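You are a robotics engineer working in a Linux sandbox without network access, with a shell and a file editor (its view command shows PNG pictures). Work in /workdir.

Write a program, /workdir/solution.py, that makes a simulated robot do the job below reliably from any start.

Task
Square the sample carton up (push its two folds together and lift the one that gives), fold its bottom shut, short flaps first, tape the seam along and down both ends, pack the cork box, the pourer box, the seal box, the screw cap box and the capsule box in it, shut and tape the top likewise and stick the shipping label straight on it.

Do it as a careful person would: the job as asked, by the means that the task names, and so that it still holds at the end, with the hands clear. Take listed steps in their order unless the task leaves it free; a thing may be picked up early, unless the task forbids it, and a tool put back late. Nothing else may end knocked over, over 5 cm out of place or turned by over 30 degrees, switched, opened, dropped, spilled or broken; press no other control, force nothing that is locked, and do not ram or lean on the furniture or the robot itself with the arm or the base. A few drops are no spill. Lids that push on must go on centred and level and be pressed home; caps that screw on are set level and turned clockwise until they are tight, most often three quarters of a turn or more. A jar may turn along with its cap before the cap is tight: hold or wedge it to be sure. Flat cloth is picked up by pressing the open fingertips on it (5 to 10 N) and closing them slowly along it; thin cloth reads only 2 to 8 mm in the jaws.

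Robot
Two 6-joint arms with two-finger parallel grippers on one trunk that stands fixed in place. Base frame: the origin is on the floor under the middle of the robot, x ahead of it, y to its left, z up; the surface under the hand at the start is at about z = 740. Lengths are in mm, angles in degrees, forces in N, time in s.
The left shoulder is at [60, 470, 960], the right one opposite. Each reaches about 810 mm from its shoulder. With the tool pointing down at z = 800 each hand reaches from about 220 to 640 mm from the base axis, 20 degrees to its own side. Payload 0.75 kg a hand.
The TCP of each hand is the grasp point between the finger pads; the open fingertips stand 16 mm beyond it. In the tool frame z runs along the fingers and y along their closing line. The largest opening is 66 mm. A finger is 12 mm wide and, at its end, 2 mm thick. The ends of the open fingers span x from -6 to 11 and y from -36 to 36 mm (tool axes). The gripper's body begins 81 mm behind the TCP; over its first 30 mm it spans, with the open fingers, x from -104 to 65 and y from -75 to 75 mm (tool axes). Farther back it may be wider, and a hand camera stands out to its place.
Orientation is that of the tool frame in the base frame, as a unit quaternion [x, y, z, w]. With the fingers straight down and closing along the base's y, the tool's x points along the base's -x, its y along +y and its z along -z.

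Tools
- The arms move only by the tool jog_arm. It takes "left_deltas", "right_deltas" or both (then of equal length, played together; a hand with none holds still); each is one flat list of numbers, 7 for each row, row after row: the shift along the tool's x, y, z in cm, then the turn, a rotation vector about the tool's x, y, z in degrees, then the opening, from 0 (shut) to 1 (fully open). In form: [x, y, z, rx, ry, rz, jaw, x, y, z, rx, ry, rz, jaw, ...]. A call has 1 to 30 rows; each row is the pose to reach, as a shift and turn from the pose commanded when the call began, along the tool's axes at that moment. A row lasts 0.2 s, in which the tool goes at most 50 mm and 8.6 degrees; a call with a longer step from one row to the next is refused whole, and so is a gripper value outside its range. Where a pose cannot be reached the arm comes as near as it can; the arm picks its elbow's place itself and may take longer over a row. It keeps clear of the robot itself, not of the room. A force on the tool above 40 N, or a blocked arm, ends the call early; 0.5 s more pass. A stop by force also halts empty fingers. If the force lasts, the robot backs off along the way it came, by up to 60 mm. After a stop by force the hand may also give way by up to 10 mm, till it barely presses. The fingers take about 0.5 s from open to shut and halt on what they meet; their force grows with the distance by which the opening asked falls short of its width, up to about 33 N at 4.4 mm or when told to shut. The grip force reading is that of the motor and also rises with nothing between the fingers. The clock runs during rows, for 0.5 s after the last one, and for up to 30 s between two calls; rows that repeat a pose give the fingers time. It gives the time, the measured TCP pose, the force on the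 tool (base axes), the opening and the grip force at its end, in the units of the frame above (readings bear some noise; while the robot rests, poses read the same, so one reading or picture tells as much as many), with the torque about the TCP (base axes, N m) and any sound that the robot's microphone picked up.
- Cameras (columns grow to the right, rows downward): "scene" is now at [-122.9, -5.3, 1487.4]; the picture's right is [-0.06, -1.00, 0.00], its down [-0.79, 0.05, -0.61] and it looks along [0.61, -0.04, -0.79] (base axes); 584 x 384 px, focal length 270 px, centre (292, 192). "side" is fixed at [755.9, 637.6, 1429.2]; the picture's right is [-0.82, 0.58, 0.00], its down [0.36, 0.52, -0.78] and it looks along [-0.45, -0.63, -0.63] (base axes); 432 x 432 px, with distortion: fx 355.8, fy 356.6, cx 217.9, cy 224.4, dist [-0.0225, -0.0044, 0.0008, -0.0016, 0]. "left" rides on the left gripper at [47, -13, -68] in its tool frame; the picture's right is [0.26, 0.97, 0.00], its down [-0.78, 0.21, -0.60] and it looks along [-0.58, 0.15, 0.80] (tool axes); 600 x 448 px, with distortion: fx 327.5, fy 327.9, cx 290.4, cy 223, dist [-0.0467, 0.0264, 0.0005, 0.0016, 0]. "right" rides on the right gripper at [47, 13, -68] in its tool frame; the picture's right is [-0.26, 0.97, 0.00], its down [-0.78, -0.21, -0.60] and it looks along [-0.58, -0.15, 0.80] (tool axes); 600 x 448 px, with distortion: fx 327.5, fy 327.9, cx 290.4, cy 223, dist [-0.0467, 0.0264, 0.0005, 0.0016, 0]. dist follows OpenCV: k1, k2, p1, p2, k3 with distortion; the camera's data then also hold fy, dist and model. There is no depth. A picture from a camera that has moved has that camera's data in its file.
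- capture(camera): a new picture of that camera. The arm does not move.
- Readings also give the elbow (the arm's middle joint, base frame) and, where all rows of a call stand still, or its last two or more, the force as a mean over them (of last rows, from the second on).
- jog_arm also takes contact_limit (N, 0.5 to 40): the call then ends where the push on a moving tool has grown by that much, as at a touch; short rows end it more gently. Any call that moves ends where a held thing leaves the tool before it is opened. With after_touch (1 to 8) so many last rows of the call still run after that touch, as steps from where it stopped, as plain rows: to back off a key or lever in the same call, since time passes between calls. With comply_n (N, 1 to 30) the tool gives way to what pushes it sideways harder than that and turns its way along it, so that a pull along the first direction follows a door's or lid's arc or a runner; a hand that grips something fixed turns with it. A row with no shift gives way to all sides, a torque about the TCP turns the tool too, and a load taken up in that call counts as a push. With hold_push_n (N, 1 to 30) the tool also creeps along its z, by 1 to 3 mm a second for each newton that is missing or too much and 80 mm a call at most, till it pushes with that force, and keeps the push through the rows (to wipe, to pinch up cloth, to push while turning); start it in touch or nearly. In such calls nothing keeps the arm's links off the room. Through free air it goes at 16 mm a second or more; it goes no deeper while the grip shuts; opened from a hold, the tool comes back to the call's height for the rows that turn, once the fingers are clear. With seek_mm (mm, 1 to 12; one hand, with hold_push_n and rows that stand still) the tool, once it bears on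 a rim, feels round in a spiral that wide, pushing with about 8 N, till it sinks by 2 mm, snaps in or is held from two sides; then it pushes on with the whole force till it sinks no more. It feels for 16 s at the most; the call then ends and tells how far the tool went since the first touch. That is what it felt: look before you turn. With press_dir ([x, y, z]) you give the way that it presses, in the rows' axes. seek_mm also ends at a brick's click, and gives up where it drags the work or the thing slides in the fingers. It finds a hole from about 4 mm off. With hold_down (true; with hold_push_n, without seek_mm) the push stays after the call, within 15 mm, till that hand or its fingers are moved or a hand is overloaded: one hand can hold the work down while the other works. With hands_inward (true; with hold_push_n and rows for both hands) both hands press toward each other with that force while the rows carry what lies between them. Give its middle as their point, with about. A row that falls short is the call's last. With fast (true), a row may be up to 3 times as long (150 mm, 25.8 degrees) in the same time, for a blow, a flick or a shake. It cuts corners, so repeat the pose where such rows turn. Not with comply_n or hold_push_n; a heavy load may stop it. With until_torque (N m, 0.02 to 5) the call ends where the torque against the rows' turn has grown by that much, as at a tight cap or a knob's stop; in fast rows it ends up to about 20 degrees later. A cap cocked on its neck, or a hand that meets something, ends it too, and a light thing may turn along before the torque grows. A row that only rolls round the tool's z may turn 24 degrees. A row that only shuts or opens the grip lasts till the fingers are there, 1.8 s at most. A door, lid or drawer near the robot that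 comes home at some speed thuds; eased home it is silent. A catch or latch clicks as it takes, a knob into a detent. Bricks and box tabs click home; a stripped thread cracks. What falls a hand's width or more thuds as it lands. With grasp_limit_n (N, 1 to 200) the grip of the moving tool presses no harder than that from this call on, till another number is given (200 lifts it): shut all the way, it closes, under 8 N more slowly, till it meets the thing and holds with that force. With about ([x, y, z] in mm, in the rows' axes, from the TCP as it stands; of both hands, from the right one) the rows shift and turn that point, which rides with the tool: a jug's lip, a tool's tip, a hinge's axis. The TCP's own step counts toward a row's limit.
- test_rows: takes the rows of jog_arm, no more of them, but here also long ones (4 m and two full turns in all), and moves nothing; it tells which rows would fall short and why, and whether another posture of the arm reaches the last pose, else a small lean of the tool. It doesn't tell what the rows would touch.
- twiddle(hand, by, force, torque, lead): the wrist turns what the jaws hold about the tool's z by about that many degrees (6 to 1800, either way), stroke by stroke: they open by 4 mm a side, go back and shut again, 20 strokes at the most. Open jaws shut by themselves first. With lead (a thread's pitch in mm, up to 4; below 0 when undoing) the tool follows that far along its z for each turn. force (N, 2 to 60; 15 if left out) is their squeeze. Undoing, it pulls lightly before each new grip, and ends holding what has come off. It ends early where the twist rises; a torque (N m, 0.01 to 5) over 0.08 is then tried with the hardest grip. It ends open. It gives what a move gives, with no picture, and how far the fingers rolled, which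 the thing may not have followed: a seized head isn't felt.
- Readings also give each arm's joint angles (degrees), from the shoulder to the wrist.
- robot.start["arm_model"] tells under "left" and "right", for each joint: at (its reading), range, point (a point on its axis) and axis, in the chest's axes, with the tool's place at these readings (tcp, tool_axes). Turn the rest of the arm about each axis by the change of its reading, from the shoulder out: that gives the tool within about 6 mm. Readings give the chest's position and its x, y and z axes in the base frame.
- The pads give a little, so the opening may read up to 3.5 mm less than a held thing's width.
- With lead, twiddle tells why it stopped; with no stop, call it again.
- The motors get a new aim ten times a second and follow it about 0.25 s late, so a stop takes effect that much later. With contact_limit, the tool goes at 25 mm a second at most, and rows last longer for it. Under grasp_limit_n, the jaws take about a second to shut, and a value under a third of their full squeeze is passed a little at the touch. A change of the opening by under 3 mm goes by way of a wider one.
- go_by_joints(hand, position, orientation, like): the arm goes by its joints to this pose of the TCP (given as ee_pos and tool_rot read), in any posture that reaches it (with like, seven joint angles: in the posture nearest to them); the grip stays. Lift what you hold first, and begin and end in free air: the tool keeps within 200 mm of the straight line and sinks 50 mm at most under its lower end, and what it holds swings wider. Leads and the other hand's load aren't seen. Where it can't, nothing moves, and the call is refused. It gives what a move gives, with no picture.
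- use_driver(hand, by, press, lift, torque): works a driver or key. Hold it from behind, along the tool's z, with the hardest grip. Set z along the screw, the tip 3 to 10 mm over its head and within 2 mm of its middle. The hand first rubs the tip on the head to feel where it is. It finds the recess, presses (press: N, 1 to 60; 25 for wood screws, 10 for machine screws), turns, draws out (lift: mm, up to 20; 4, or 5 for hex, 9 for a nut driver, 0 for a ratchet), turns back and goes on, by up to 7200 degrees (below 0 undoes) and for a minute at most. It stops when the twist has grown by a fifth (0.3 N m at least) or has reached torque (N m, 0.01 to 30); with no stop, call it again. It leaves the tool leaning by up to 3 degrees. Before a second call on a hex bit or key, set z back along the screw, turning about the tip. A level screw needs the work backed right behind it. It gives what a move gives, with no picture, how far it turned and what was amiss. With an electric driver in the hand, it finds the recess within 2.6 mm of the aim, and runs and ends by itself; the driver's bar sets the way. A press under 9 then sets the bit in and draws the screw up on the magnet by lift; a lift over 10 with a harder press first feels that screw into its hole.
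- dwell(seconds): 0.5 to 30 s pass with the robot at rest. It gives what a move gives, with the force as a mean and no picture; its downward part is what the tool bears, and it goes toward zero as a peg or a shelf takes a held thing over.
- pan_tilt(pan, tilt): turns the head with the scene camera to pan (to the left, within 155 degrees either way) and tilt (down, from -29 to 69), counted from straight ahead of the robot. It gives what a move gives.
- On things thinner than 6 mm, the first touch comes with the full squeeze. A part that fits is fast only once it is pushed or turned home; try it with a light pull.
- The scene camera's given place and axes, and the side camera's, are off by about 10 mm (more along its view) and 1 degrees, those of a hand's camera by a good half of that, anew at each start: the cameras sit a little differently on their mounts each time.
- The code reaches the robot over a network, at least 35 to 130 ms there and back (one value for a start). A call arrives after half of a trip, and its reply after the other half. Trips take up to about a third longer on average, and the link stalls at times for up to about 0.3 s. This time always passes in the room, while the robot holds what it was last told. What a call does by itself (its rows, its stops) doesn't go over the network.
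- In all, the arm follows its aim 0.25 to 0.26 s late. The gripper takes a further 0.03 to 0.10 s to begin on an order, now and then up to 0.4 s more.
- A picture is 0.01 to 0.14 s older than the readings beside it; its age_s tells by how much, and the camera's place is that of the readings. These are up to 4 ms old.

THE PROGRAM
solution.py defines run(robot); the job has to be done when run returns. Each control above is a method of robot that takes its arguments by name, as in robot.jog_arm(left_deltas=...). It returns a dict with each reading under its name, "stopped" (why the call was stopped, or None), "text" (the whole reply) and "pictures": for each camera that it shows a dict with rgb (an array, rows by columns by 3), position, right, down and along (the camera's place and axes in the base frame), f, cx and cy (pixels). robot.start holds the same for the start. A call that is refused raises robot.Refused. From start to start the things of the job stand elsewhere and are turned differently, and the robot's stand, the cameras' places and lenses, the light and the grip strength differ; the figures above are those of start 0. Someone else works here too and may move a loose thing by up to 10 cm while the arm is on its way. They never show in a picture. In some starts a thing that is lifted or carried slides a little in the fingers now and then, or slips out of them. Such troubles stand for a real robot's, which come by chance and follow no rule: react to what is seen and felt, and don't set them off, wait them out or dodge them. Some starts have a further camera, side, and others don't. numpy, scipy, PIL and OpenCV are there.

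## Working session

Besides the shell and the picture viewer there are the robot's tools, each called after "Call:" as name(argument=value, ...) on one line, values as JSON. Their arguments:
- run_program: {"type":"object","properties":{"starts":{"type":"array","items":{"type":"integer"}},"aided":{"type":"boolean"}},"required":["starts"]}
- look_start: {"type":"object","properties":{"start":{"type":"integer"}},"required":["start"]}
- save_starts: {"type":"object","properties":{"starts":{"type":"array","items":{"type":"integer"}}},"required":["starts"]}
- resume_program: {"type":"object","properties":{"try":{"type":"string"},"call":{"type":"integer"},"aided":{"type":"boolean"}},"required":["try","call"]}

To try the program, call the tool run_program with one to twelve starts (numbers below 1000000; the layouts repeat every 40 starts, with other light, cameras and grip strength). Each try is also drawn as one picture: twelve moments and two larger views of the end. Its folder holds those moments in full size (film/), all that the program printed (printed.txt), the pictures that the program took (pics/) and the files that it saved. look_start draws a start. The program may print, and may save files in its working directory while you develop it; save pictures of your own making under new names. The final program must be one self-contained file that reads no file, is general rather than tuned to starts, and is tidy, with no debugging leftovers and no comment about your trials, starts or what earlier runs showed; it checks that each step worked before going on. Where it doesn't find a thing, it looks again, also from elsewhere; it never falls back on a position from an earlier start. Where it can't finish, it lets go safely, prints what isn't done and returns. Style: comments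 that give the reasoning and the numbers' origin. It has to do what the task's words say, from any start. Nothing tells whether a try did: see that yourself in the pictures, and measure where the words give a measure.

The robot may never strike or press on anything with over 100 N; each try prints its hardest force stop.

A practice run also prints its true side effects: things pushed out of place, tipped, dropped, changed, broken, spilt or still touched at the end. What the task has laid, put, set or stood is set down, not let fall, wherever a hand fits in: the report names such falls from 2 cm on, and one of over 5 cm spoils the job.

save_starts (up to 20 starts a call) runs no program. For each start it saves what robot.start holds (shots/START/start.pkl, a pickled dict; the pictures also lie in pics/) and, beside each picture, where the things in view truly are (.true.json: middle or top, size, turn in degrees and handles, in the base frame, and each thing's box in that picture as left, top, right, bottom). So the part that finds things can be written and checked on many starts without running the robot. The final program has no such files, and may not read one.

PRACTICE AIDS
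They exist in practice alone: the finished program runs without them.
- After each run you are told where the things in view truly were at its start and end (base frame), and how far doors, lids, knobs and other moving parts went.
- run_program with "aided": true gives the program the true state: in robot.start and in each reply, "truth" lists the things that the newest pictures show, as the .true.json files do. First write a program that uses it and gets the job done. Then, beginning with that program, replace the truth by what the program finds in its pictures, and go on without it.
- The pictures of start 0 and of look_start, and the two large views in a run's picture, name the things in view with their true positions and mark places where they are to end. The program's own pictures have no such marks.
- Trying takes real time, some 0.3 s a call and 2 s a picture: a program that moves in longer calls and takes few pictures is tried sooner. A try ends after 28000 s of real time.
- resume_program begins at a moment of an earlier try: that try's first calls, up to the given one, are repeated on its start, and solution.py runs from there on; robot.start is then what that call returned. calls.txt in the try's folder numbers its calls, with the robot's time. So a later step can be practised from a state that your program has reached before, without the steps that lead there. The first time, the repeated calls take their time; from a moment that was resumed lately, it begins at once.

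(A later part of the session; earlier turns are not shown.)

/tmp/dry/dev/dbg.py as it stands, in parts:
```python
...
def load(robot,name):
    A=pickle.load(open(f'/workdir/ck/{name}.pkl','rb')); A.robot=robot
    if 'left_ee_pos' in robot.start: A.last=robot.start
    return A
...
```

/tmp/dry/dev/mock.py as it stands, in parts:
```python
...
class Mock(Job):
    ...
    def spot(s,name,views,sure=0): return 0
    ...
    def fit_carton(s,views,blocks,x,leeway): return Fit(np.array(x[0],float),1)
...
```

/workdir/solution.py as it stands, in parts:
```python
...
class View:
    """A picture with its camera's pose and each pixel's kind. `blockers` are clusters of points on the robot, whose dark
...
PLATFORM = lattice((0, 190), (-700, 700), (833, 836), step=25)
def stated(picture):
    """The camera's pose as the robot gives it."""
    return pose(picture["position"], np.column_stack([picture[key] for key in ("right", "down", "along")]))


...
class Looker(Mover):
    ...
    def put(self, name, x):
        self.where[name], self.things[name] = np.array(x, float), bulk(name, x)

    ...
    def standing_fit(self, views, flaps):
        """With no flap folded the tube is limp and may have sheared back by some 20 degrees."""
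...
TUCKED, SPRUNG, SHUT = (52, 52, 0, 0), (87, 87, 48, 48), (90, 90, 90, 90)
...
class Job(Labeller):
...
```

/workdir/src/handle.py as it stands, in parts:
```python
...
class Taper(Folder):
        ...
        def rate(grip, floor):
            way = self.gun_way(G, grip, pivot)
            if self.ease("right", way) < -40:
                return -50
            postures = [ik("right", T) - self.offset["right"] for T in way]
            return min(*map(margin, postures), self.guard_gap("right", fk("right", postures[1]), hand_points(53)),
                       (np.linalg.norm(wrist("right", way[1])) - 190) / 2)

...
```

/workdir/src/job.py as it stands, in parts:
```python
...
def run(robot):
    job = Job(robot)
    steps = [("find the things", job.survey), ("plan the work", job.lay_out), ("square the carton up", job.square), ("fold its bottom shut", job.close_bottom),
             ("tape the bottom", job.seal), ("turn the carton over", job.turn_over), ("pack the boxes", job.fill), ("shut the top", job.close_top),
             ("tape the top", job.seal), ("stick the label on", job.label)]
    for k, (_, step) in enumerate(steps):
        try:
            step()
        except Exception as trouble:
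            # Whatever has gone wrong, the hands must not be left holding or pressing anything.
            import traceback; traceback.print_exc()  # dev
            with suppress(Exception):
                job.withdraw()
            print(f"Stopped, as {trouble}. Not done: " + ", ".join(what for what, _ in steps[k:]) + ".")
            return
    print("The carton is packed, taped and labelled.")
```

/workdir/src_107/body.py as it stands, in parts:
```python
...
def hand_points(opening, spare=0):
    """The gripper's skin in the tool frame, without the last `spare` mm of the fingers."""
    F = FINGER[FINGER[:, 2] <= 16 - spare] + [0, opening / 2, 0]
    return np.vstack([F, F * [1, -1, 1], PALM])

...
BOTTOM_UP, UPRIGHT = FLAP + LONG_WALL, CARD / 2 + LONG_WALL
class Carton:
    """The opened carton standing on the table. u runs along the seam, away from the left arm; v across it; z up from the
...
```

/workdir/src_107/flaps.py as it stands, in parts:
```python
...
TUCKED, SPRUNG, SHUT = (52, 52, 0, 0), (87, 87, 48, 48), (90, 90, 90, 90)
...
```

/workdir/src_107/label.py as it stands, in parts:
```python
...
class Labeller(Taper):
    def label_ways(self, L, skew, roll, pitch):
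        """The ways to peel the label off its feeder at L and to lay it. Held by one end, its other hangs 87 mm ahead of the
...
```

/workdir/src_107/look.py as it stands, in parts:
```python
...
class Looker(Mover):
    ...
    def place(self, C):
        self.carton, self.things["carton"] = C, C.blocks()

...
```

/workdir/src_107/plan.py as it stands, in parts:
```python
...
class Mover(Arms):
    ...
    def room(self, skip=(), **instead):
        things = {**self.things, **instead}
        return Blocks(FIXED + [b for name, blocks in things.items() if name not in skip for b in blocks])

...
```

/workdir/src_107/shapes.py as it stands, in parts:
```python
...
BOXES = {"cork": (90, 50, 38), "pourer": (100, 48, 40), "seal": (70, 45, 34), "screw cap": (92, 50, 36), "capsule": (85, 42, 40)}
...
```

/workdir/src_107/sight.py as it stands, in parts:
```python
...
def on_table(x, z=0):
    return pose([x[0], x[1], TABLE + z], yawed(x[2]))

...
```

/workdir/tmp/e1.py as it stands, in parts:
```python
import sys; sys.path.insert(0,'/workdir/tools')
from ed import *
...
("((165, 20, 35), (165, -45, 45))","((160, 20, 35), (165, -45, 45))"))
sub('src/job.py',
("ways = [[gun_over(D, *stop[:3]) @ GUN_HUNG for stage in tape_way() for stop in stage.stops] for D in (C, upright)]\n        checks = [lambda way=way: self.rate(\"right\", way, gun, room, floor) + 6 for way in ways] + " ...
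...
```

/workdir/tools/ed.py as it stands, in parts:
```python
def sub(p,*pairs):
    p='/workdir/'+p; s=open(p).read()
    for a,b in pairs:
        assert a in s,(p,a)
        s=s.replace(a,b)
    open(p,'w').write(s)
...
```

View /workdir/runs/108_start242/film.png

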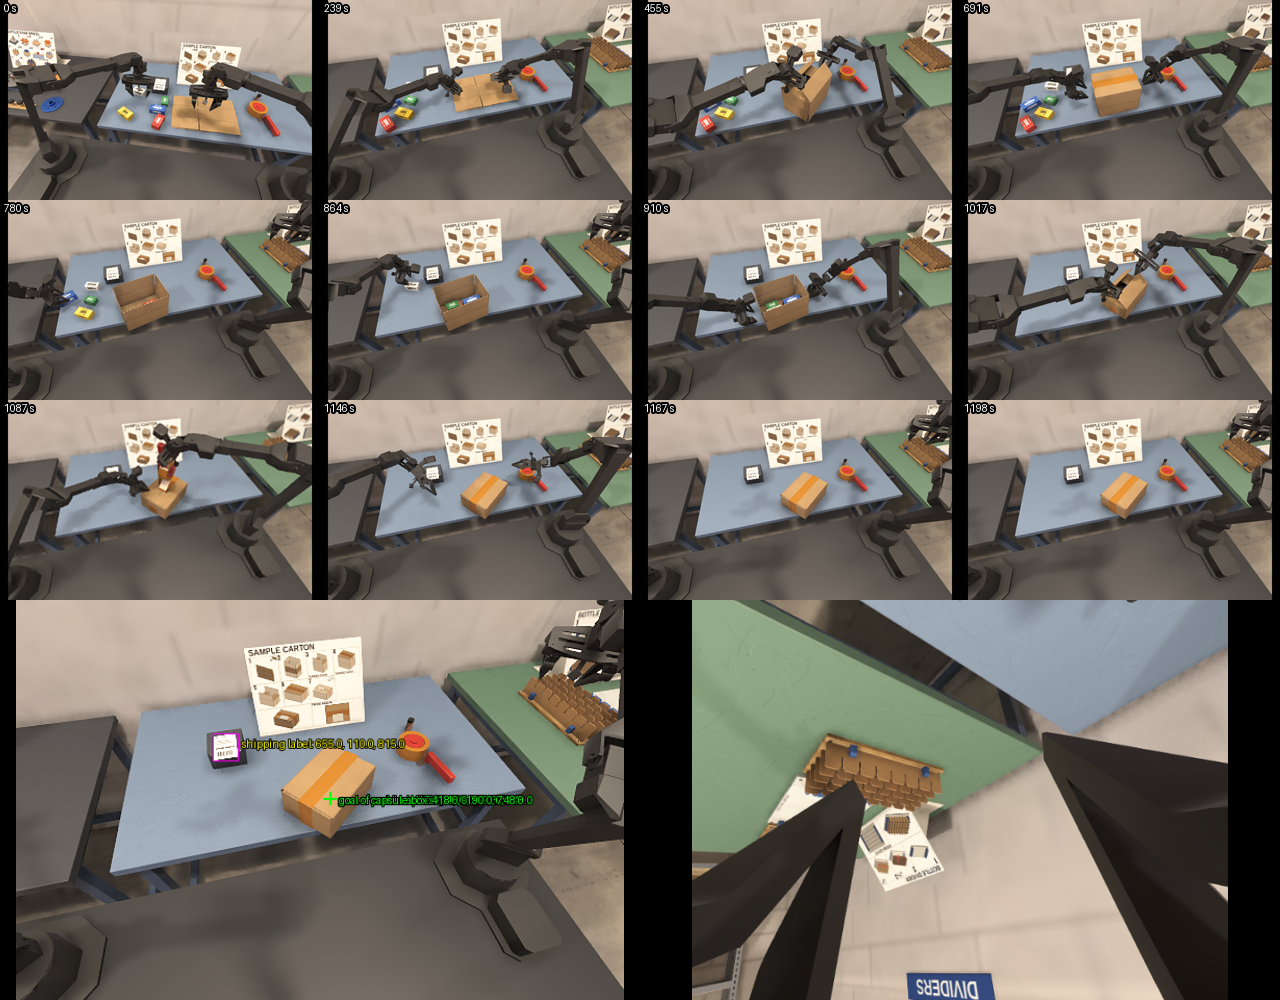

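```bash
cd /workdir && export OMP_NUM_THREADS=1 OPENBLAS_NUM_THREADS=1 && python - <<'EOF'
import sys; sys.path.insert(0,'/workdir/tools')
from ed import *
sub('src/job.py',("            import traceback; traceback.print_exc()  # dev\n",""))
EOF
cat > tmp/l242.py <<'EOF'
import sys; sys.path[:0]=['/workdir/dev']
from mock import *
opts=[(skew, roll, pitch) for skew in (0, -15, -30, 15, -45, -55) for pitch in (16, 22, 28) for roll in (90, -90)]
def test(n,x,opts=opts):
    A=Mock(n)
    for b in list(BOXES)+['flat carton']: A.things.pop(b,None); A.where.pop(b,None)
    A.place(Carton(*x,UPRIGHT,SHUT)); room=A.room(); L=on_table(A.where['label'],75)
    res=[]
    for o in opts:
        w=A.label_ways(L,*o); res.append((o,*[round(A.rate('left',way,s,room),1) for way,s in zip(w,(hand_points(23,20),hand_points(10,20)))]))
    return A,res
if __name__=='__main__':
    A,res=test(2,(418,-190,-49)); print(A.where['label'])
    for r in res: print(r)
    for n in (2,42,82,122,162):
      for x in ((418,-190,-49),(400,-190,-49),(390,-205,-45),(380,-170,-49)):
        A,res=test(n,x); print(n,x,max(res,key=lambda r:min(r[1:])))
EOF
python tmp/l242.py
```

```text
[655. 110.   0.]
((0, 90, 16), 14.1, 3.8)
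((0, -90, 16), 14.1, 3.8)
((0, 90, 22), 14.3, 3.8)
((0, -90, 22), 14.3, 3.8)
((0, 90, 28), 14.4, 3.8)
((0, -90, 28), 8.4, 3.8)
((-15, 90, 16), 9.7, 3.0)
((-15, -90, 16), 9.2, 1.8)
((-15, 90, 22), 10.1, 3.0)
((-15, -90, 22), 9.5, 1.8)
((-15, 90, 28), 10.1, 3.0)
((-15, -90, 28), 9.6, 1.8)
((-30, 90, 16), 0.4, -63.2)
((-30, -90, 16), -0.6, 2.6)
((-30, 90, 22), -1.2, -63.2)
((-30, -90, 22), -2.3, 2.6)
((-30, 90, 28), -4.4, -63.2)
((-30, -90, 28), -56.4, 2.6)
((15, 90, 16), 5.9, 2.2)
((15, -90, 16), 6.9, -63.9)
((15, 90, 22), 7.7, 2.2)
((15, -90, 22), 7.6, -63.9)
((15, 90, 28), 8.8, 2.2)
((15, -90, 28), -1.2, -63.9)
((-45, 90, 16), 1.3, -66.0)
((-45, -90, 16), 1.7, -0.3)
((-45, 90, 22), -0.0, -66.0)
((-45, -90, 22), 0.5, -0.3)
((-45, 90, 28), -1.1, -66.0)
((-45, -90, 28), -0.8, -0.3)
((-55, 90, 16), 2.8, -7.5)
((-55, -90, 16), 2.5, -10.0)
((-55, 90, 22), 1.9, -7.5)
((-55, -90, 22), 2.4, -10.0)
((-55, 90, 28), 0.9, -7.5)
((-55, -90, 28), 1.8, -10.0)
2 (418, -190, -49) ((0, 90, 16), 14.1, 3.8)
2 (400, -190, -49) ((0, 90, 16), 14.1, 3.8)
2 (390, -205, -45) ((0, 90, 16), 14.1, 3.8)
2 (380, -170, -49) ((0, 90, 16), 14.1, 3.8)
42 (418, -190, -49) ((0, 90, 16), 13.4, 3.8)
42 (400, -190, -49) ((0, 90, 16), 13.4, 3.8)
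42 (390, -205, -45) ((0, 90, 16), 13.4, 3.8)
42 (380, -170, -49) ((0, 90, 16), 13.4, 3.8)
82 (418, -190, -49) ((0, 90, 16), 14.1, 3.8)
82 (400, -190, -49) ((0, 90, 16), 14.1, 3.8)
82 (390, -205, -45) ((0, 90, 16), 14.1, 3.8)
82 (380, -170, -49) ((0, 90, 16), 14.1, 3.8)
122 (418, -190, -49) ((0, 90, 16), 12.1, 3.8)
122 (400, -190, -49) ((0, 90, 16), 12.1, 3.8)
122 (390, -205, -45) ((0, 90, 16), 12.1, 3.8)
122 (380, -170, -49) ((0, 90, 16), 12.1, 3.8)
162 (418, -190, -49) ((0, 90, 16), 12.5, 3.8)
162 (400, -190, -49) ((0, 90, 16), 12.5, 3.8)
162 (390, -205, -45) ((0, 90, 16), 12.5, 3.8)
162 (380, -170, -49) ((0, 90, 16), 12.5, 3.8)
```

```bash
cd /workdir && tail -45 runs/108_start242/calls.txt | cut -c1-150; ls runs/108_start242/pics | grep png | tail -24; sed -n 1,257p src/look.py
```

```text
586 1117.3 s jog_arm
587 1123.0 s jog_arm
588 1124.6 s jog_arm
589 1126.6 s jog_arm
590 1128.0 s jog_arm
591 1129.6 s jog_arm
592 1129.7 s capture
593 1129.8 s capture
594 1132.8 s jog_arm
595 1132.8 s capture
596 1133.0 s capture
597 1133.1 s capture
598 1136.9 s jog_arm
599 1137.0 s capture
600 1137.1 s capture
601 1140.7 s jog_arm
602 1143.0 s jog_arm
603 1143.1 s capture
604 1145.2 s jog_arm
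605 1145.5 s capture
606 1145.7 s capture
607 1147.8 s capture
608 1153.2 s jog_arm
609 1153.3 s capture
610 1153.4 s capture
611 1156.2 s jog_arm
612 1158.2 s jog_arm
613 1161.6 s jog_arm
614 1167.3 s jog_arm
615 1167.3 s capture
616 1172.4 s jog_arm
617 1172.5 s capture
618 1172.6 s capture
619 1175.4 s jog_arm
620 1177.8 s jog_arm
621 1181.9 s jog_arm
622 1183.3 s jog_arm
623 1183.4 s capture
624 1187.7 s jog_arm
625 1187.7 s capture
626 1187.9 s capture
627 1190.4 s jog_arm
628 1192.8 s jog_arm
629 1196.3 s jog_arm
630 1197.7 s jog_arm
598_left.png
600_left.png
602_left.png
604_left.png
606_left.png
626_scene.png
627_right.png
629_scene.png
630_left.png
631_right.png
633_left.png
634_scene.png
637_left.png
639_right.png
640_scene.png
641_scene.png
643_left.png
644_scene.png
649_scene.png
651_left.png
652_scene.png
657_scene.png
659_left.png
660_scene.png
from plan import *
from shapes import *
from scipy.spatial import ConvexHull

# ---- Looking round ----

# Swung outward, the arms leave the scene camera a free view of the table.
PARKED = {"left": np.radians([35, -25, 100, 0, 75, 0]), "right": np.radians([-35, -25, 100, 0, 75, 0])}
# The platform's top, which hides part of the table. It is taken 40 mm too wide, as the cameras are that far off at first.
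PLATFORM = lattice((0, 190), (-700, 700), (833, 836), step=25)

def stated(picture):
    """The camera's pose as the robot gives it."""
    return pose(picture["position"], np.column_stack([picture[key] for key in ("right", "down", "along")]))

def nudge(x):
    return pose(x[:3], Rot.from_rotvec(x[3:], degrees=True).as_matrix())

def ball(P, radius):
    """The points, each grown to a ball."""
    return (np.asarray(P)[:, None] + radius * np.vstack([np.eye(3), -np.eye(3), 0.58 * cuboid((2, 2, 2))])).reshape(-1, 3)

def travel(a, b):
    """How far apart two places (x, y, yaw) are, in mm at about 60 mm from their middle."""
    return np.hypot(a[0] - b[0], a[1] - b[1]) + abs(wrap(a[2] - b[2], 180))

class Looker(Mover):
    """Keeps the things' places (`where`, and `carton` once it stands) up to date from pictures."""
    def __init__(self, robot):
        super().__init__(robot)
        self.casts, self.where, self.carton = {}, {}, None
        self.askew = np.eye(4)  # the scene camera's true pose in its stated one
        self.mount = {h: inv(self.tcp(h)) @ stated(self.call("capture", camera=h)["pictures"][h]) for h in HANDS}

    def put(self, name, x):
        self.where[name], self.things[name] = np.array(x, float), bulk(name, x)

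    def place(self, C):
        self.carton, self.things["carton"] = C, C.blocks()

    def blockers(self, camera):
        """The robot's parts, generously grown, that may stand in this camera's view."""
        clusters = [PLATFORM]
        for h in HANDS:
            T, joints, _ = fk(h, self.joints(h), True)
            finger = ball(FINGER + [0, self.opening(h) / 2, 0], 4 if h == camera else 9)
            clusters += [apply(T, finger), apply(T, finger * [1, -1, 1])]
            if h != camera:
                clusters += [apply(T, ball(PALM, 12)), ball(joints[2:4], 62), ball(joints[1:3], 62), ball([joints[0] - 110 * UP], 110)]
        return clusters

    def view(self, camera):
        picture = self.call("capture", camera=camera)["pictures"][camera]
        T = self.tcp(camera) @ self.mount[camera] if camera in HANDS else stated(picture) @ self.askew
        view = View(picture, T, self.blockers(camera), self.casts, camera)
        view.joints = self.joints(camera) if camera in HANDS else None
        self.keep(view, picture)
        return view

    def keep(self, view, picture):
        pass

    def eyeing(self, h, target, azimuth, pitch, distance, roll):
        """The posture in which this hand's camera looks at the target, if the arm can take it with room to spare."""
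        R = aimed(heading(target - SHOULDER[h]) + azimuth, pitch, roll - 90)
        T = pose(target - distance * R[:, 2], R) @ inv(self.mount[h])
        return ik(h, T) if self.ease(h, [T]) > 12 else None

    def outlooks(self, h, target, distances, gap_, count, faces=()):
        """Postures, drawn at random, from which the hand's camera sees the target while the arm stays `gap_` from all things."""
        rng, room, shape, pool = np.random.default_rng(self.calls), self.room(), self.shape(h), []
        for azimuth, pitch, distance, roll in rng.uniform([-75, 28, distances[0], -180], [75, 88, distances[1], 180], (4000, 4)):
            if any(aimed(heading(target - SHOULDER[h]) + azimuth, pitch)[:, 2] @ normal > -0.5 for normal in faces):
                continue
            q = self.eyeing(h, np.asarray(target, float), azimuth, pitch, distance, roll)
            if q is not None and self.clearance(h, q, shape, room) > gap_ and self.apart(h, q, shape) > gap_ + 20:
                pool.append(q)
            if len(pool) == count:
                break
        if not pool:
            raise Stuck(f"the {h} hand's camera cannot get a view of {np.round(target)}")
        return pool

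    def peek(self, h, target, distances=(230, 380), faces=()):
        """A view of the target from a posture near the present one; faces with these normals are to show."""
        self.go(h, min(self.outlooks(h, target, distances, 45, 40, faces), key=lambda q: np.abs(q - self.goal[h]).max()))
        return self.view(h)

    def tour(self, h, target, count):
        """Views of the target from postures as unlike each other as may be, taken in an order that keeps the ways short."""
        pool = self.outlooks(h, target, (240, 480), 65, 120)
        unlike = cdist(*[np.multiply(pool, [2, 2, 2, 1, 1.5, 0.7])] * 2)
        chosen, views = [unlike.sum(0).argmax()], []
        while len(chosen) < count:
            chosen.append(unlike[chosen].min(0).argmax())
        while chosen:
            chosen.sort(key=lambda k: -np.abs(pool[k] - self.goal[h]).max())
            self.go(h, pool[chosen.pop()])
            views.append(self.view(h))
        return views

    def park(self, *hands):
        for h in hands or HANDS:
            if np.abs(self.goal[h] - PARKED[h]).max() > 0.2:
                self.go(h, PARKED[h], jaw=1.0)

    def aim_head(self, target):
        eye = np.subtract(target, self.robot.start["pictures"]["scene"]["position"])
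        self.call("pan_tilt", pan=float(heading(eye)), tilt=float(min(68, np.degrees(np.arctan2(-eye[2], np.hypot(*eye[:2]))))))

    def calibrate(self, views):
        """Fit the arms' and cameras' errors so that all views agree on the flat carton's outline; returns whether they do."""
        # The unknowns and their likely sizes, from the robot's description: the carton's place, the scene camera's shift and
        # turn, and for each arm its six joints' offsets, its base's shift, and its camera's shift and turn.
        arm = [2, 0.5, 0.5, 4, 1.5, 1, 4, 4, 4, 4, 6, 0.5, 0.5, 0.5]
        part = {"left": slice(9, 23), "right": slice(23, 37)}
        given, rough = [view.T for view in views], self.where["flat carton"]

        def camera(view, T, x):
            if view.camera not in HANDS:
                return T @ nudge(x[3:9])
            e = x[part[view.camera]]
            return shifted(fk(view.camera, view.joints + np.radians(e[:6])), [*e[6:8], 0]) @ self.mount[view.camera] @ nudge(e[8:])

        fit = refine(views, lambda x: moved(on_table(rough + x[:3]), THINGS["flat carton"].parts), np.zeros(37),
                     np.array([60, 60, 10, 10, 10, 20, 1, 1, 1] + 2 * arm), (70, 35, 14, 5, 2.5), lambda x: [camera(*pair, x) for pair in zip(views, given)])
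        self.note("calibration", np.round(fit.x[[9, 12, 13, 19, 23, 26, 27, 33]], 1), fit.support * 100)
        if fit.support < 0.8:
            return False
        self.askew = self.askew @ nudge(fit.x[3:9])
        for h in HANDS:
            e = fit.x[part[h]]
            self.recalibrate(h, self.offset[h] + np.radians(e[:6]), SHOULDER[h] - RATED_SHOULDER[h] + [*e[6:8], 0])
            self.mount[h] = self.mount[h] @ nudge(e[8:])
        self.put("flat carton", rough + fit.x[:3])
        return True

    def uncluttered(self, view, name):
        """The view without what may be taken for this thing, or stands in front of it."""
        P = np.r_[self.where[name][:2], TABLE + 20] if name in self.where else None
        nearer = lambda blocks: P is None or Blocks(blocks).distance(np.linspace(view.T[:3, 3], P, 40)) < 50
        alike = {"capsule": ("label", "leaflet"), "label": ("leaflet", "capsule"), "gun": ("leaflet",), "gun handle": ("leaflet", "cork")}.get(name, ())
        return view.behind([apply(T, cuboid(np.add(size, 6))) for other, blocks in self.things.items() for T, size in blocks
                            if other in alike or other == "carton" and nearer(blocks)])

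    def spot(self, name, views, sure=0.5):
        """Bring the thing's place up to date from these views; returns how far off it was, or None if they don't show it.
        If its place is in sight and it isn't there, it is looked for within 140 mm: things get moved by up to 100."""
        thing, old = THINGS[name], self.where.get(name)
        views = [self.uncluttered(view, name) for view in views]
        fit = old is not None and refine(views, lambda x: moved(on_table(x), thing.parts), old, np.array([15, 15, 15.0]))
        in_sight = lambda view: np.mean(view.kinds_at(apply(on_table(old), np.vstack([part.corners for part in thing.parts]))) > 0) > 0.4
        if not fit or fit.support < 0.7 and any(map(in_sight, views)):
            area = thing.area if old is None else old[:2, None] + [-140, 140]
            fit = max([f for f in (fit, find(views, thing.parts, area, thing.yaws, around=thing.around)) if f], key=lambda f: f.support, default=None)
        self.note("spot " + name, fit and np.round(fit.x), fit and fit.support * 100)
        # Less of the outline will do where it only confirms the place.
        if not fit or fit.support < (0.6 * sure if old is not None and travel(old, fit.x) < 6 else sure):
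            return None
        if old is None:
            self.put(name, fit.x)
            return np.inf
        self.put(name, [*fit.x[:2], old[2] + wrap(fit.x[2] - old[2], 360 if "gun" in name else 180)])
        return travel(old, fit.x)

    def fit_carton(self, views, blocks, guesses, leeway):
        """Fit a carton made of blocks(x[3:]) at the place x[:3], from each guess in turn; failing these, up to 140 mm around."""
        shape, first, best = lambda x: moved(on_table(x), cardboard(blocks(x[3:]))), np.array(guesses[0], float), Fit(None, -1)

        def starts():
            yield from guesses
            for place in candidates(views, cardboard(blocks(first[3:])), first[:2, None] + [-140, 140], first[2] + np.arange(-45, 46, 5), 2):
                yield np.r_[place, first[3:]]

        for x in starts():
            best = max(best, refine(views, shape, x, np.array([15, 15, 10, *leeway]), (25, 10, 5, 2.5)), key=lambda fit: fit.support)
            if best.support > 0.72:
                break
        self.note("carton", np.round(best.x, 1), best.support * 100)
        return best

    def standing_fit(self, views, flaps):
        """With no flap folded the tube is limp and may have sheared back by some 20 degrees."""
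        C = self.carton
        limp = C.rim == BOTTOM_UP and not any(flaps)
        guesses = [[C.x, C.y, C.yaw + more, C.skew + more, *flaps] for more in (0, 10, 20)[:1 + 2 * limp]]
        return self.fit_carton(views, lambda x: [(shifted(T, -TABLE * UP), size) for T, size in Carton(0, 0, 0, C.rim, x[1:], x[0]).blocks()],
                               guesses, [8 if limp else 1, 5, 5, 5, 5])

    def spot_carton(self, views, *other_flaps):
        """Bring the standing carton's place up to date; its flaps may also stand in one of these other ways, which the long
        ones tell best. Returns how far off it was, or None."""
        C = self.carton
        fit = max((self.standing_fit(views, flaps) for flaps in (C.flaps, *other_flaps)), key=lambda fit: fit.support)
        flaps = min((C.flaps, *other_flaps), key=lambda flaps: np.abs(fit.x[4:] - flaps) @ [0.3, 0.3, 1, 1])
        off = travel([C.x, C.y, C.yaw], fit.x) + abs(C.yaw - fit.x[2])
        if fit.support < (0.4 if off < 12 else 0.5):
            return None
        self.place(C.folded(*flaps).placed(*fit.x[:4]))
        return off

    def glance(self, *hands):
        return [self.view(camera) for camera in ("scene", *hands)]

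    def seek(self, name, h):
        """Find a thing with the scene camera and this hand's, from other places if need be."""
        (x0, x1), (y0, y1) = THINGS[name].area
        rng, known = np.random.default_rng(0), self.where.pop(name, None)
        for k in range(6):
            target = known[:2] if k < 2 and known is not None else rng.uniform([max(x0, 280), max(y0, -100 if h == "left" else -700)], [min(x1, 560), min(y1, 380)])
            if self.spot(name, [self.peek(h, [*target, TABLE + 20], (280, 460)), self.view("scene")]) is not None:
                return
        if known is not None:
            self.where[name] = known
        raise Stuck(f"the {name} is nowhere to be seen")

    def map_table(self, views):
        """The table's outline: the hull of the largest patch that shows its colour."""
        cell, low = 8.0, np.array([120.0, -900.0])
        grid = low + cell * np.moveaxis(np.indices((100, 185)), 0, -1)
        kinds = np.array([view.kinds_at(np.dstack([grid, np.full(grid.shape[:2], TABLE)])) for view in views])
        blue = (kinds == KINDS.index("table")).sum(0) > np.isin(kinds, [KINDS.index(kind) for kind in ("dark", "grey")]).sum(0)
        _, patches, stats, _ = cv2.connectedComponentsWithStats(cv2.morphologyEx(blue.astype(np.uint8), cv2.MORPH_OPEN, np.ones((3, 3))))
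        areas = stats[:, cv2.CC_STAT_AREA]
        self.rims = ConvexHull(grid[(patches > 0) & (areas[patches] > 0.1 * areas[1:].max())]).equations

    def inside_table(self, P):
        """How far the outermost of these points is from the table's edge."""
        return -(np.atleast_2d(P)[:, :2] @ self.rims[:, :2].T + self.rims[:, 2]).max()

    def survey(self):
        """Calibrate on ten views from each hand, then find all things. Until then the arms keep above a layer 80 mm thick on
        the table, and at first also out of the far corner, where the tall leaflet stands."""
        self.things = {"unseen": [(pose([820, -290, 870]), [500, 700, 280]), (pose([500, -100, 770]), [700, 1400, 100])]}
        self.aim_head([440, -130, TABLE])
        self.park()
        for attempt in range(3):
            views = [self.view("scene")]
            if None in [self.spot(name, views, 0.2) for name in ("flat carton", "leaflet")]:
                self.aim_head([440, (-330, 70, -130)[attempt], TABLE])
                continue
            self.things["unseen"] = self.things["unseen"][-1:]
            for h in HANDS:
                views += self.tour(h, apply(on_table(self.where["flat carton"]), [85 - 70 * (h == "left"), 0, 0]), 10)
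                self.park(h)
            if self.calibrate(views):
                break
        else:
            raise Stuck("the cameras do not agree on the carton")
        views = [self.peek("left", [x, 220, TABLE], (330, 460)) for x in (300, 480)]
        self.park("left")
        views.append(self.view("scene"))
        self.map_table(views)
        for name in ("flat carton", "leaflet", "label", "gun", *BOXES):
            if self.spot(name, views[-1:] if name in ("gun", "leaflet") else views) is None:
                self.seek(name, "right" if name in ("gun", "leaflet", "flat carton") else "left")
        del self.things["unseen"]
```

```bash
cd /workdir && P=runs/108_start242/pics; python tools/mont.py tmp/m.png 3 0.8 $P/641_scene.png $P/643_left.png $P/644_scene.png $P/651_left.png $P/659_left.png $P/660_scene.png; cat src/shapes.py; sed -n 1,220p src/sight.py | grep -n "def \|class " 
```

```text
from sight import *

# ---- The things ----

CARDBOARD = ("card", "tape")
# Height of the lying carton's lower folds, which hinge on the inside of the card.
HINGE = 3.7

def lying_blocks(angle):
    """The carton lying on a long wall, from that wall's middle, with its short walls at this angle (2 when flat). Inside it
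    is 240 by 170. Each side makes two blocks: the wall, and a narrower, longer one for its flaps."""
    A, B, side = np.array([-120, 0, HINGE]), np.array([120, 0, HINGE]), 170 * np.array([cosd(angle), 0, sind(angle)])
    blocks = []
    for p, q, height in ((A, B, LONG_WALL), (B, B + side, SHORT_WALL), (B + side, A + side, LONG_WALL), (A + side, A, SHORT_WALL)):
        T = pose((p + q) / 2, ry(-np.arctan2(q[2] - p[2], q[0] - p[0]))) @ pose([0, 0, -2.1])
        blocks += [(T, [np.linalg.norm(q - p) + more, height + flaps, CARD]) for more, flaps in ((1.2, 0), (-5.2, 2 * FLAP))]
    return blocks

def cardboard(blocks):
    return [Part(CARDBOARD, apply(T, cuboid(size))) for T, size in blocks]

def drum(x, y, radius, low, high):
    return np.array([[x + radius * cosd(a), y + radius * sind(a), z] for a in range(0, 360, 15) for z in (low, high)])

def ground(*patches):
    """Bare table that has to show beside a thing."""
    return [Part(("table",), corners(xs, ys, (0, 1))) for xs, ys in patches]

BOXES = {"cork": (90, 50, 38), "pourer": (100, 48, 40), "seal": (70, 45, 34), "screw cap": (92, 50, 36), "capsule": (85, 42, 40)}
BOX_COLOURS = {"cork": ("red",), "pourer": ("blue",), "seal": ("green",), "screw cap": ("yellow",), "capsule": ("white", "grey")}
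LABEL = (114.0, 76.0)

# parts: what is seen of it; area and yaws: the part of the table where it is first looked for; around: what has to show
# beside it, which tells the three white things apart. The label lies 75 mm up on its feeder; of the leaflet, which leans
# back on a stand, only the lower edge is used; of the gun, the roll and the handle. The handle alone, counted from 20 mm
# before its end, is all that shows alike on whichever side the gun lies.
Thing = namedtuple("Thing", "parts area yaws around", defaults=((),))
THINGS = {
    "flat carton": Thing(cardboard(lying_blocks(2)), ((200, 640), (-400, 120)), np.arange(-150, -29, 4)),
    "leaflet": Thing([Part(("white", "grey", *CARDBOARD), np.array([[x, y, z] for x, z in ((0, 0), (32, 60), (35, 66)) for y in (-210, 210)]), loose=(4, 5))],
                     ((520, 820), (-470, -80)), np.arange(-32, 33, 4), ground(((-40, -8), (-210, 210)), ((-20, 60), (225, 260)), ((-20, 60), (-260, -225)))),
    "label": Thing([Part(("white",), cuboid((*LABEL, 0.2)) + [0, 0, 75])], ((400, 780), (-150, 380)), np.arange(-78, 79, 6),
                   [Part(("dark", "grey"), corners(xs, ys, (70, 75))) for xs, ys in (((62, 84), (-55, 55)), ((-30, 80), (43, 58)), ((-30, 80), (-58, -43)))]),
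    "gun": Thing([Part(("red", "yellow", *CARDBOARD), drum(-103, 61, 53.5, 5, 54)), Part(("red",), corners((-295, -163), (23, 45), (15, 43)))],
                 ((250, 850), (-850, -150)), np.arange(0, 360, 5)),
    "gun handle": Thing([Part(("red",), corners((-20, 112), (-12, 12), (11, 38)))], ((170, 750), (-900, -50)), np.arange(0, 360, 6),
                        [Part(("red", "yellow", *CARDBOARD), corners((140, 200), (-35, 35), (10, 45))),
                         *ground(((-70, -45), (-25, 25)), ((-20, 70), (50, 65)), ((-20, 70), (-65, -50)))]),
    **{name: Thing([Part(BOX_COLOURS[name], cuboid(size) + [0, 0, size[2] / 2])], ((150, 760), (-330, 500)), np.arange(0, 180, 10),
                   ground(((-size[0], size[0]), (-size[0], size[0]))) * (name == "capsule")) for name, size in BOXES.items()}}

def gun_frame(x):
    """The gun lies on its side, 58 mm thick."""
    return on_table(x, 29) @ pose([0, 0, 0], np.diag([1, -1, -1]))

def bulk(name, x):
    """The blocks that a thing at (x, y, yaw) fills."""
    T = on_table(x)
    if name in BOXES:
        return [(on_table(x, BOXES[name][2] / 2), BOXES[name])]
    if name == "gun":
        return [(gun_frame(x) @ B, size) for B, size in GUN]
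    if name == "gun handle":
        return [(T @ pose([46, 0, 25]), [132, 30, 50]), (T @ pose([205, 0, 50]), [190, 160, 100])]
    if name == "label":
        return [(T @ pose([26, 0, 37.5]), [120, 122, 75]), (T @ pose([0, 0, 73]), [*LABEL, 4])]
    if name == "leaflet":
        return [(T @ pose([0, 0, 0], ry(np.radians(26))) @ pose([45, 0, 152]), [94, 426, 304])]
    return [(T @ pose([85, 0, 7]), [412, 273, 14])]
23:def corners(*ranges):
26:def cuboid(size):
29:def moved(T, parts):
32:def on_table(x, z=0):
35:class View:
38:    def __init__(self, picture, T, blockers, casts, camera):
64:    def shows(self, *kinds):
67:    def behind(self, clusters, where=True):
77:    def scale(self, P):
81:    def project(self, P, T=None):
91:    def within(self, px):
96:    def pixels(self, P):
100:    def kinds_at(self, P):
104:    def outline(self, parts):
134:    def edges(self, parts, reach):
159:def refine(views, shape, x, leeway, reaches=(15, 6, 2.5), cameras=None):
170:        def misfit(x):
181:def candidates(views, parts, area, yaws, count):
212:def find(views, parts, area, yaws, count=3, reaches=(18, 7, 2.5), around=()):
```

View /workdir/tmp/m.png

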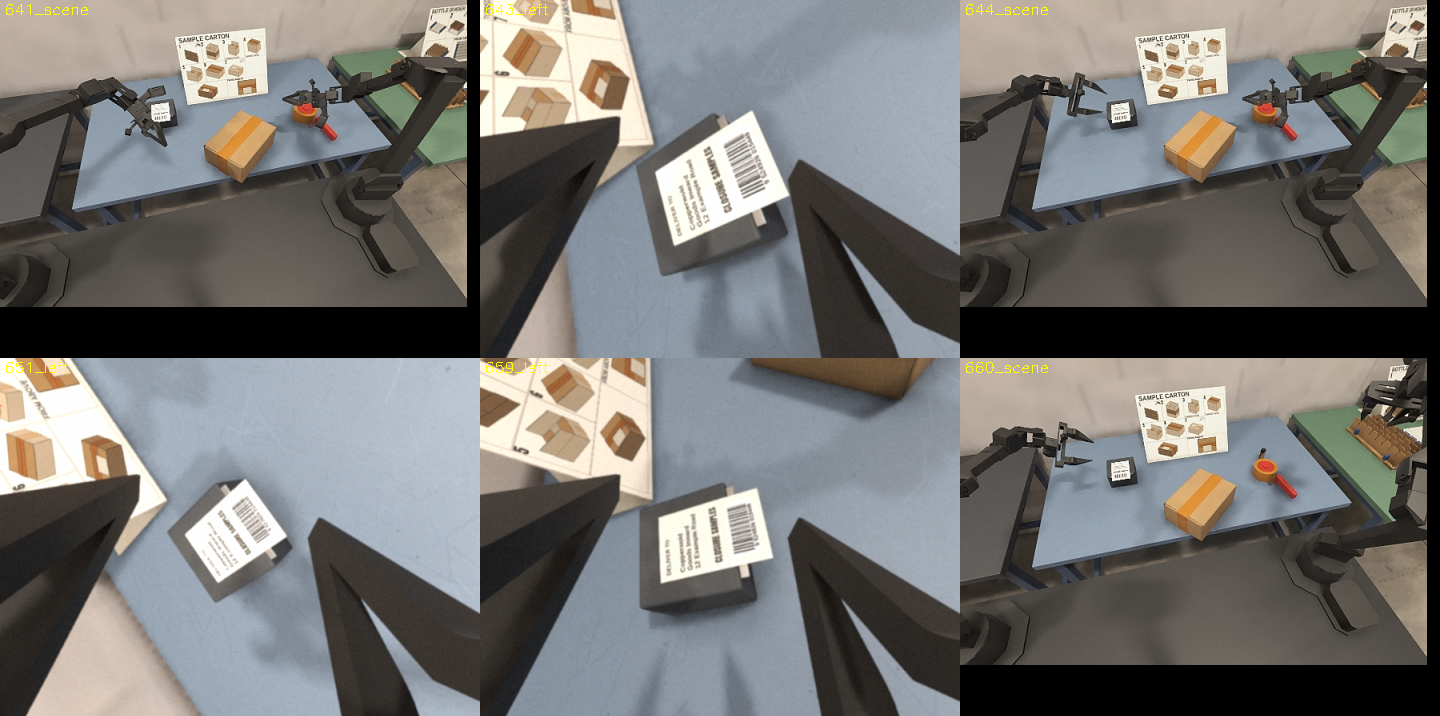

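```bash
cd /workdir && cat dev/stub.py; sed -n 1,80p dev/dbg4.py; cat runs/108_start242/pics/649_scene.json | head -c 900; sed -n 35,80p src/sight.py
```

```text
import sys; sys.path.insert(0,'/workdir/dev')
from dbg4 import *
def run(robot): stages(robot,watching=('all',))
"""stage runner with checkpoints and truth logging"""
import sys; sys.path[:0]=['/workdir/src','/workdir/dev']
import os; os.environ['OMP_NUM_THREADS']=os.environ['OPENBLAS_NUM_THREADS']='1'
from dbg3 import *
from job import *
import traceback
cv2.setNumThreads(1)
STAGES=['survey','lay_out','square','close_bottom','seal','turn_over','fill','close_top','seal','label']
def truth_line(truth):
    try:
        C,F,th=true_carton(truth)
        return f"c{F[:3,3].round().astype(int).tolist()} yaw {C.yaw:.1f} tilt {np.degrees(np.arccos(min(1,abs(F[2,1])))):.1f} th {th:.1f} {np.round(C.flaps).astype(int).tolist()}"
    except Exception as e: return 'no truth'
class L(Logged,Job):
    watching=()
    def watch(s,tag):
        line=' '.join(f"{h[0]}F{force_at(s,h).round(1).tolist()}{(apply(s.tcp(h),s.point[h])-apply(s.want(h),s.point[h])).round().astype(int).tolist()}".replace(' ','') for h in HANDS)
        if s.stage_name in s.watching or 'all' in s.watching:
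            s.view('scene'); line+=' '+truth_line(s.truth)+s.true_roller()
        log(s.calls,'  watch',tag,line)
    def nothing(s): pass
    def true_roller(s):
        g=[t for t in s.truth or [] if 'gun' in t['name']]
        if not g or not len(s.held['right']): return ''
        c,hd=np.array(g[0]['centre']),np.array(g[0]['handles'][0]); G=s.tcp('right')@inv(s.gun)
        R=Rot.align_vectors([unit(c-hd),G[:3,1]],[unit([92.,-18,0]),[0,1,0]],weights=[100,1])[0].as_matrix()
        return f" roller {apply(inv(s.carton.T),c-R@[-141.5,-52,0]).round().astype(int).tolist()} op {s.opening('right')}"
    def fit_carton(s,views,*a):
        f=Job.fit_carton(s,views,*a)
        if s.truth: log(s.calls,'   true',truth_line(s.truth))
        return f
def stages(robot,first=0,last=99,ck=None,cls=L,watching=(),todo=None):
    A=load(cls,robot,ck) if ck else cls(robot)
    A.watching=watching
    for i,name in enumerate(STAGES):
        if not first<=i<=last: continue
        A.stage_name=name; log(A.calls,'=====',i,name,'t',A.last['t'],'cpu',round(time.process_time()))
        try: getattr(A,name)()
        except Exception as e:
            log(traceback.format_exc()); print('FAILED',name,repr(e)); break
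        save(A,f's{i}')
    return A
{"position": [-125.8, -20.5, 1486.7], "right": [-0.2441, -0.9697, 0.0], "down": [-0.7706, 0.194, -0.607], "along": [0.5887, -0.1482, -0.7947], "f": 281.7, "cx": 292.0, "cy": 192.0, "age_s": 0.05}class View:
    """A picture with its camera's pose and each pixel's kind. `blockers` are clusters of points on the robot, whose dark
    and grey pixels count as hidden. `casts` keeps each camera's colour and brightness of the table."""
    def __init__(self, picture, T, blockers, casts, camera):
        self.T, self.camera = T, camera
        self.focus, self.centre = np.array([picture["f"], picture.get("fy", picture["f"])]), np.array([picture["cx"], picture["cy"]])
        self.dist = picture.get("dist", (0, 0, 0, 0, 0))
        self.rgb = cv2.GaussianBlur(np.asarray(picture["rgb"], np.float32), (0, 0), 0.7)
        log = np.log(self.rgb + 4)
        tint, light = log[..., [0, 2]] - log[..., [1]], log[..., 1]
        # Where the table must be, its colour is that of the bluest large group of bright pixels. Log blue/red is 0 to 0.4 for
        # it, as the light goes; white is 0.25 lower and card 0.8.
        px = self.pixels(np.stack(np.meshgrid(np.arange(270, 620, 6.0), np.arange(-750, 360, 6.0), TABLE), -1).reshape(-1, 3))
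        t, l = (m[px[1], px[0]] for m in (tint, light))
        blueness = t[:, 1] - t[:, 0]
        blue = px[2] & (np.abs(blueness - 0.22) < 0.4) & (l > 4.2)
        if camera not in casts and blue.sum() > 600:
            blue &= np.abs(blueness - np.percentile(blueness[blue], 70)) < 0.1
            casts[camera] = np.median(t[blue], 0), np.median(l[blue])
        cast, level = casts.get(camera, ((-0.11, 0.12), 4.9))
        tint, self.light = tint - cast, log.max(2) - level - 0.12
        self.redness = tint[..., 0]
        nearest = np.argmin([(tint[..., 0] - a) ** 2 + (tint[..., 1] - b) ** 2 for _, a, b in TINTS], 0)
        self.kind = np.array([KINDS.index(name) for name, *_ in TINTS], np.uint8)[nearest]
        # White is brighter than the table; what is under a quarter as bright has no colour to speak of.
        self.kind[self.shows("white") & (self.light < -0.05)] = KINDS.index("grey")
        self.kind[(self.light < -1.35) | self.shows("grey", "table") & (self.light < -0.7)] = KINDS.index("dark")
        self.kind = self.behind(blockers, self.shows("dark", "grey")).kind

    def shows(self, *kinds):
        return np.isin(self.kind, [KINDS.index(kind) for kind in kinds])

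    def behind(self, clusters, where=True):
        """The same view with all that these clusters of points cover marked as hidden."""
        view, mask = copy.copy(self), np.zeros_like(self.kind)
        for P in clusters:
            P = P[(P - self.T[:3, 3]) @ self.T[:3, 2] > 8]
            if len(P) > 2:
                cv2.fillConvexPoly(mask, cv2.convexHull(np.clip(self.project(P), -9e3, 9e3).astype(np.int32)), 1)
        view.kind = self.kind * ~((mask > 0) & where)
        return view

    def scale(self, P):
        """Pixels per millimetre at these points."""
        return self.focus[0] / np.linalg.norm(P.mean(0) - self.T[:3, 3])
```

```bash
cd /workdir && export OMP_NUM_THREADS=1 OPENBLAS_NUM_THREADS=1 && cat > tmp/h242.py <<'EOF'
import sys,json; sys.path[:0]=['/workdir/dev']
from mock import *
from PIL import Image
A=Mock(2,True); casts={}
def V(n):
    p=json.load(open(f'runs/108_start242/pics/{n}.json')); p['rgb']=np.array(Image.open(f'runs/108_start242/pics/{n}.png').convert('RGB'))
    return View(p,stated(p),[PLATFORM],casts,'scene')
A.fit_carton=lambda *a: Job.fit_carton(A,*a)
for n in ('649_scene','629_scene','634_scene','640_scene','641_scene','657_scene'):
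    v=V(n); print(n)
    A.place(Carton(418,-190,-49,UPRIGHT,SHUT))
    for f in (SHUT,SPRUNG): A.standing_fit([v],f)
    A.put('label',[655,110,0]); Job.spot(A,'label',[v],0.6)
EOF
python tmp/h242.py; cp dev/stub.py solution.py
```

```text
649_scene
   carton [ 429.7 -189.9  -48.9    0.2   90.    90.    91.2   91. ] 100.0
   carton [ 430.1 -190.2  -48.8    0.2   87.    87.    48.    48.1] 67.0
   spot label [669. 109.  -0.] 100.0
629_scene
   carton [ 429.6 -189.9  -48.8    0.2   90.    90.    91.2   90.9] 100.0
   carton [ 430.  -190.1  -48.8    0.1   87.    87.    48.    48.1] 67.0
   spot label [666. 109.  -0.] 84.0
634_scene
   carton [ 429.7 -189.9  -48.8    0.2   90.    90.    91.2   90.9] 100.0
   carton [ 430.1 -190.2  -48.7    0.1   87.    87.    48.    48.1] 67.0
   spot label [669. 108.  -1.] 80.0
640_scene
   carton [ 429.6 -189.8  -48.8    0.2   90.    90.    91.2   90.9] 100.0
   carton [ 430.  -190.1  -48.7    0.1   87.    87.    48.    48.1] 67.0
   spot label [670. 109.  -0.] 92.0
641_scene
   carton [ 429.6 -189.9  -48.9    0.2   90.    90.    91.2   90.9] 100.0
   carton [ 429.9 -190.1  -48.8    0.1   87.    87.    48.    48.1] 67.0
   spot label [670. 109.   0.] 92.0
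657_scene
   carton [ 429.7 -189.9  -48.8    0.2   90.    90.    91.2   91. ] 100.0
   carton [ 430.  -190.2  -48.8    0.2   87.    87.    48.    48.1] 67.0
   spot label [669. 109.  -0.] 100.0
```

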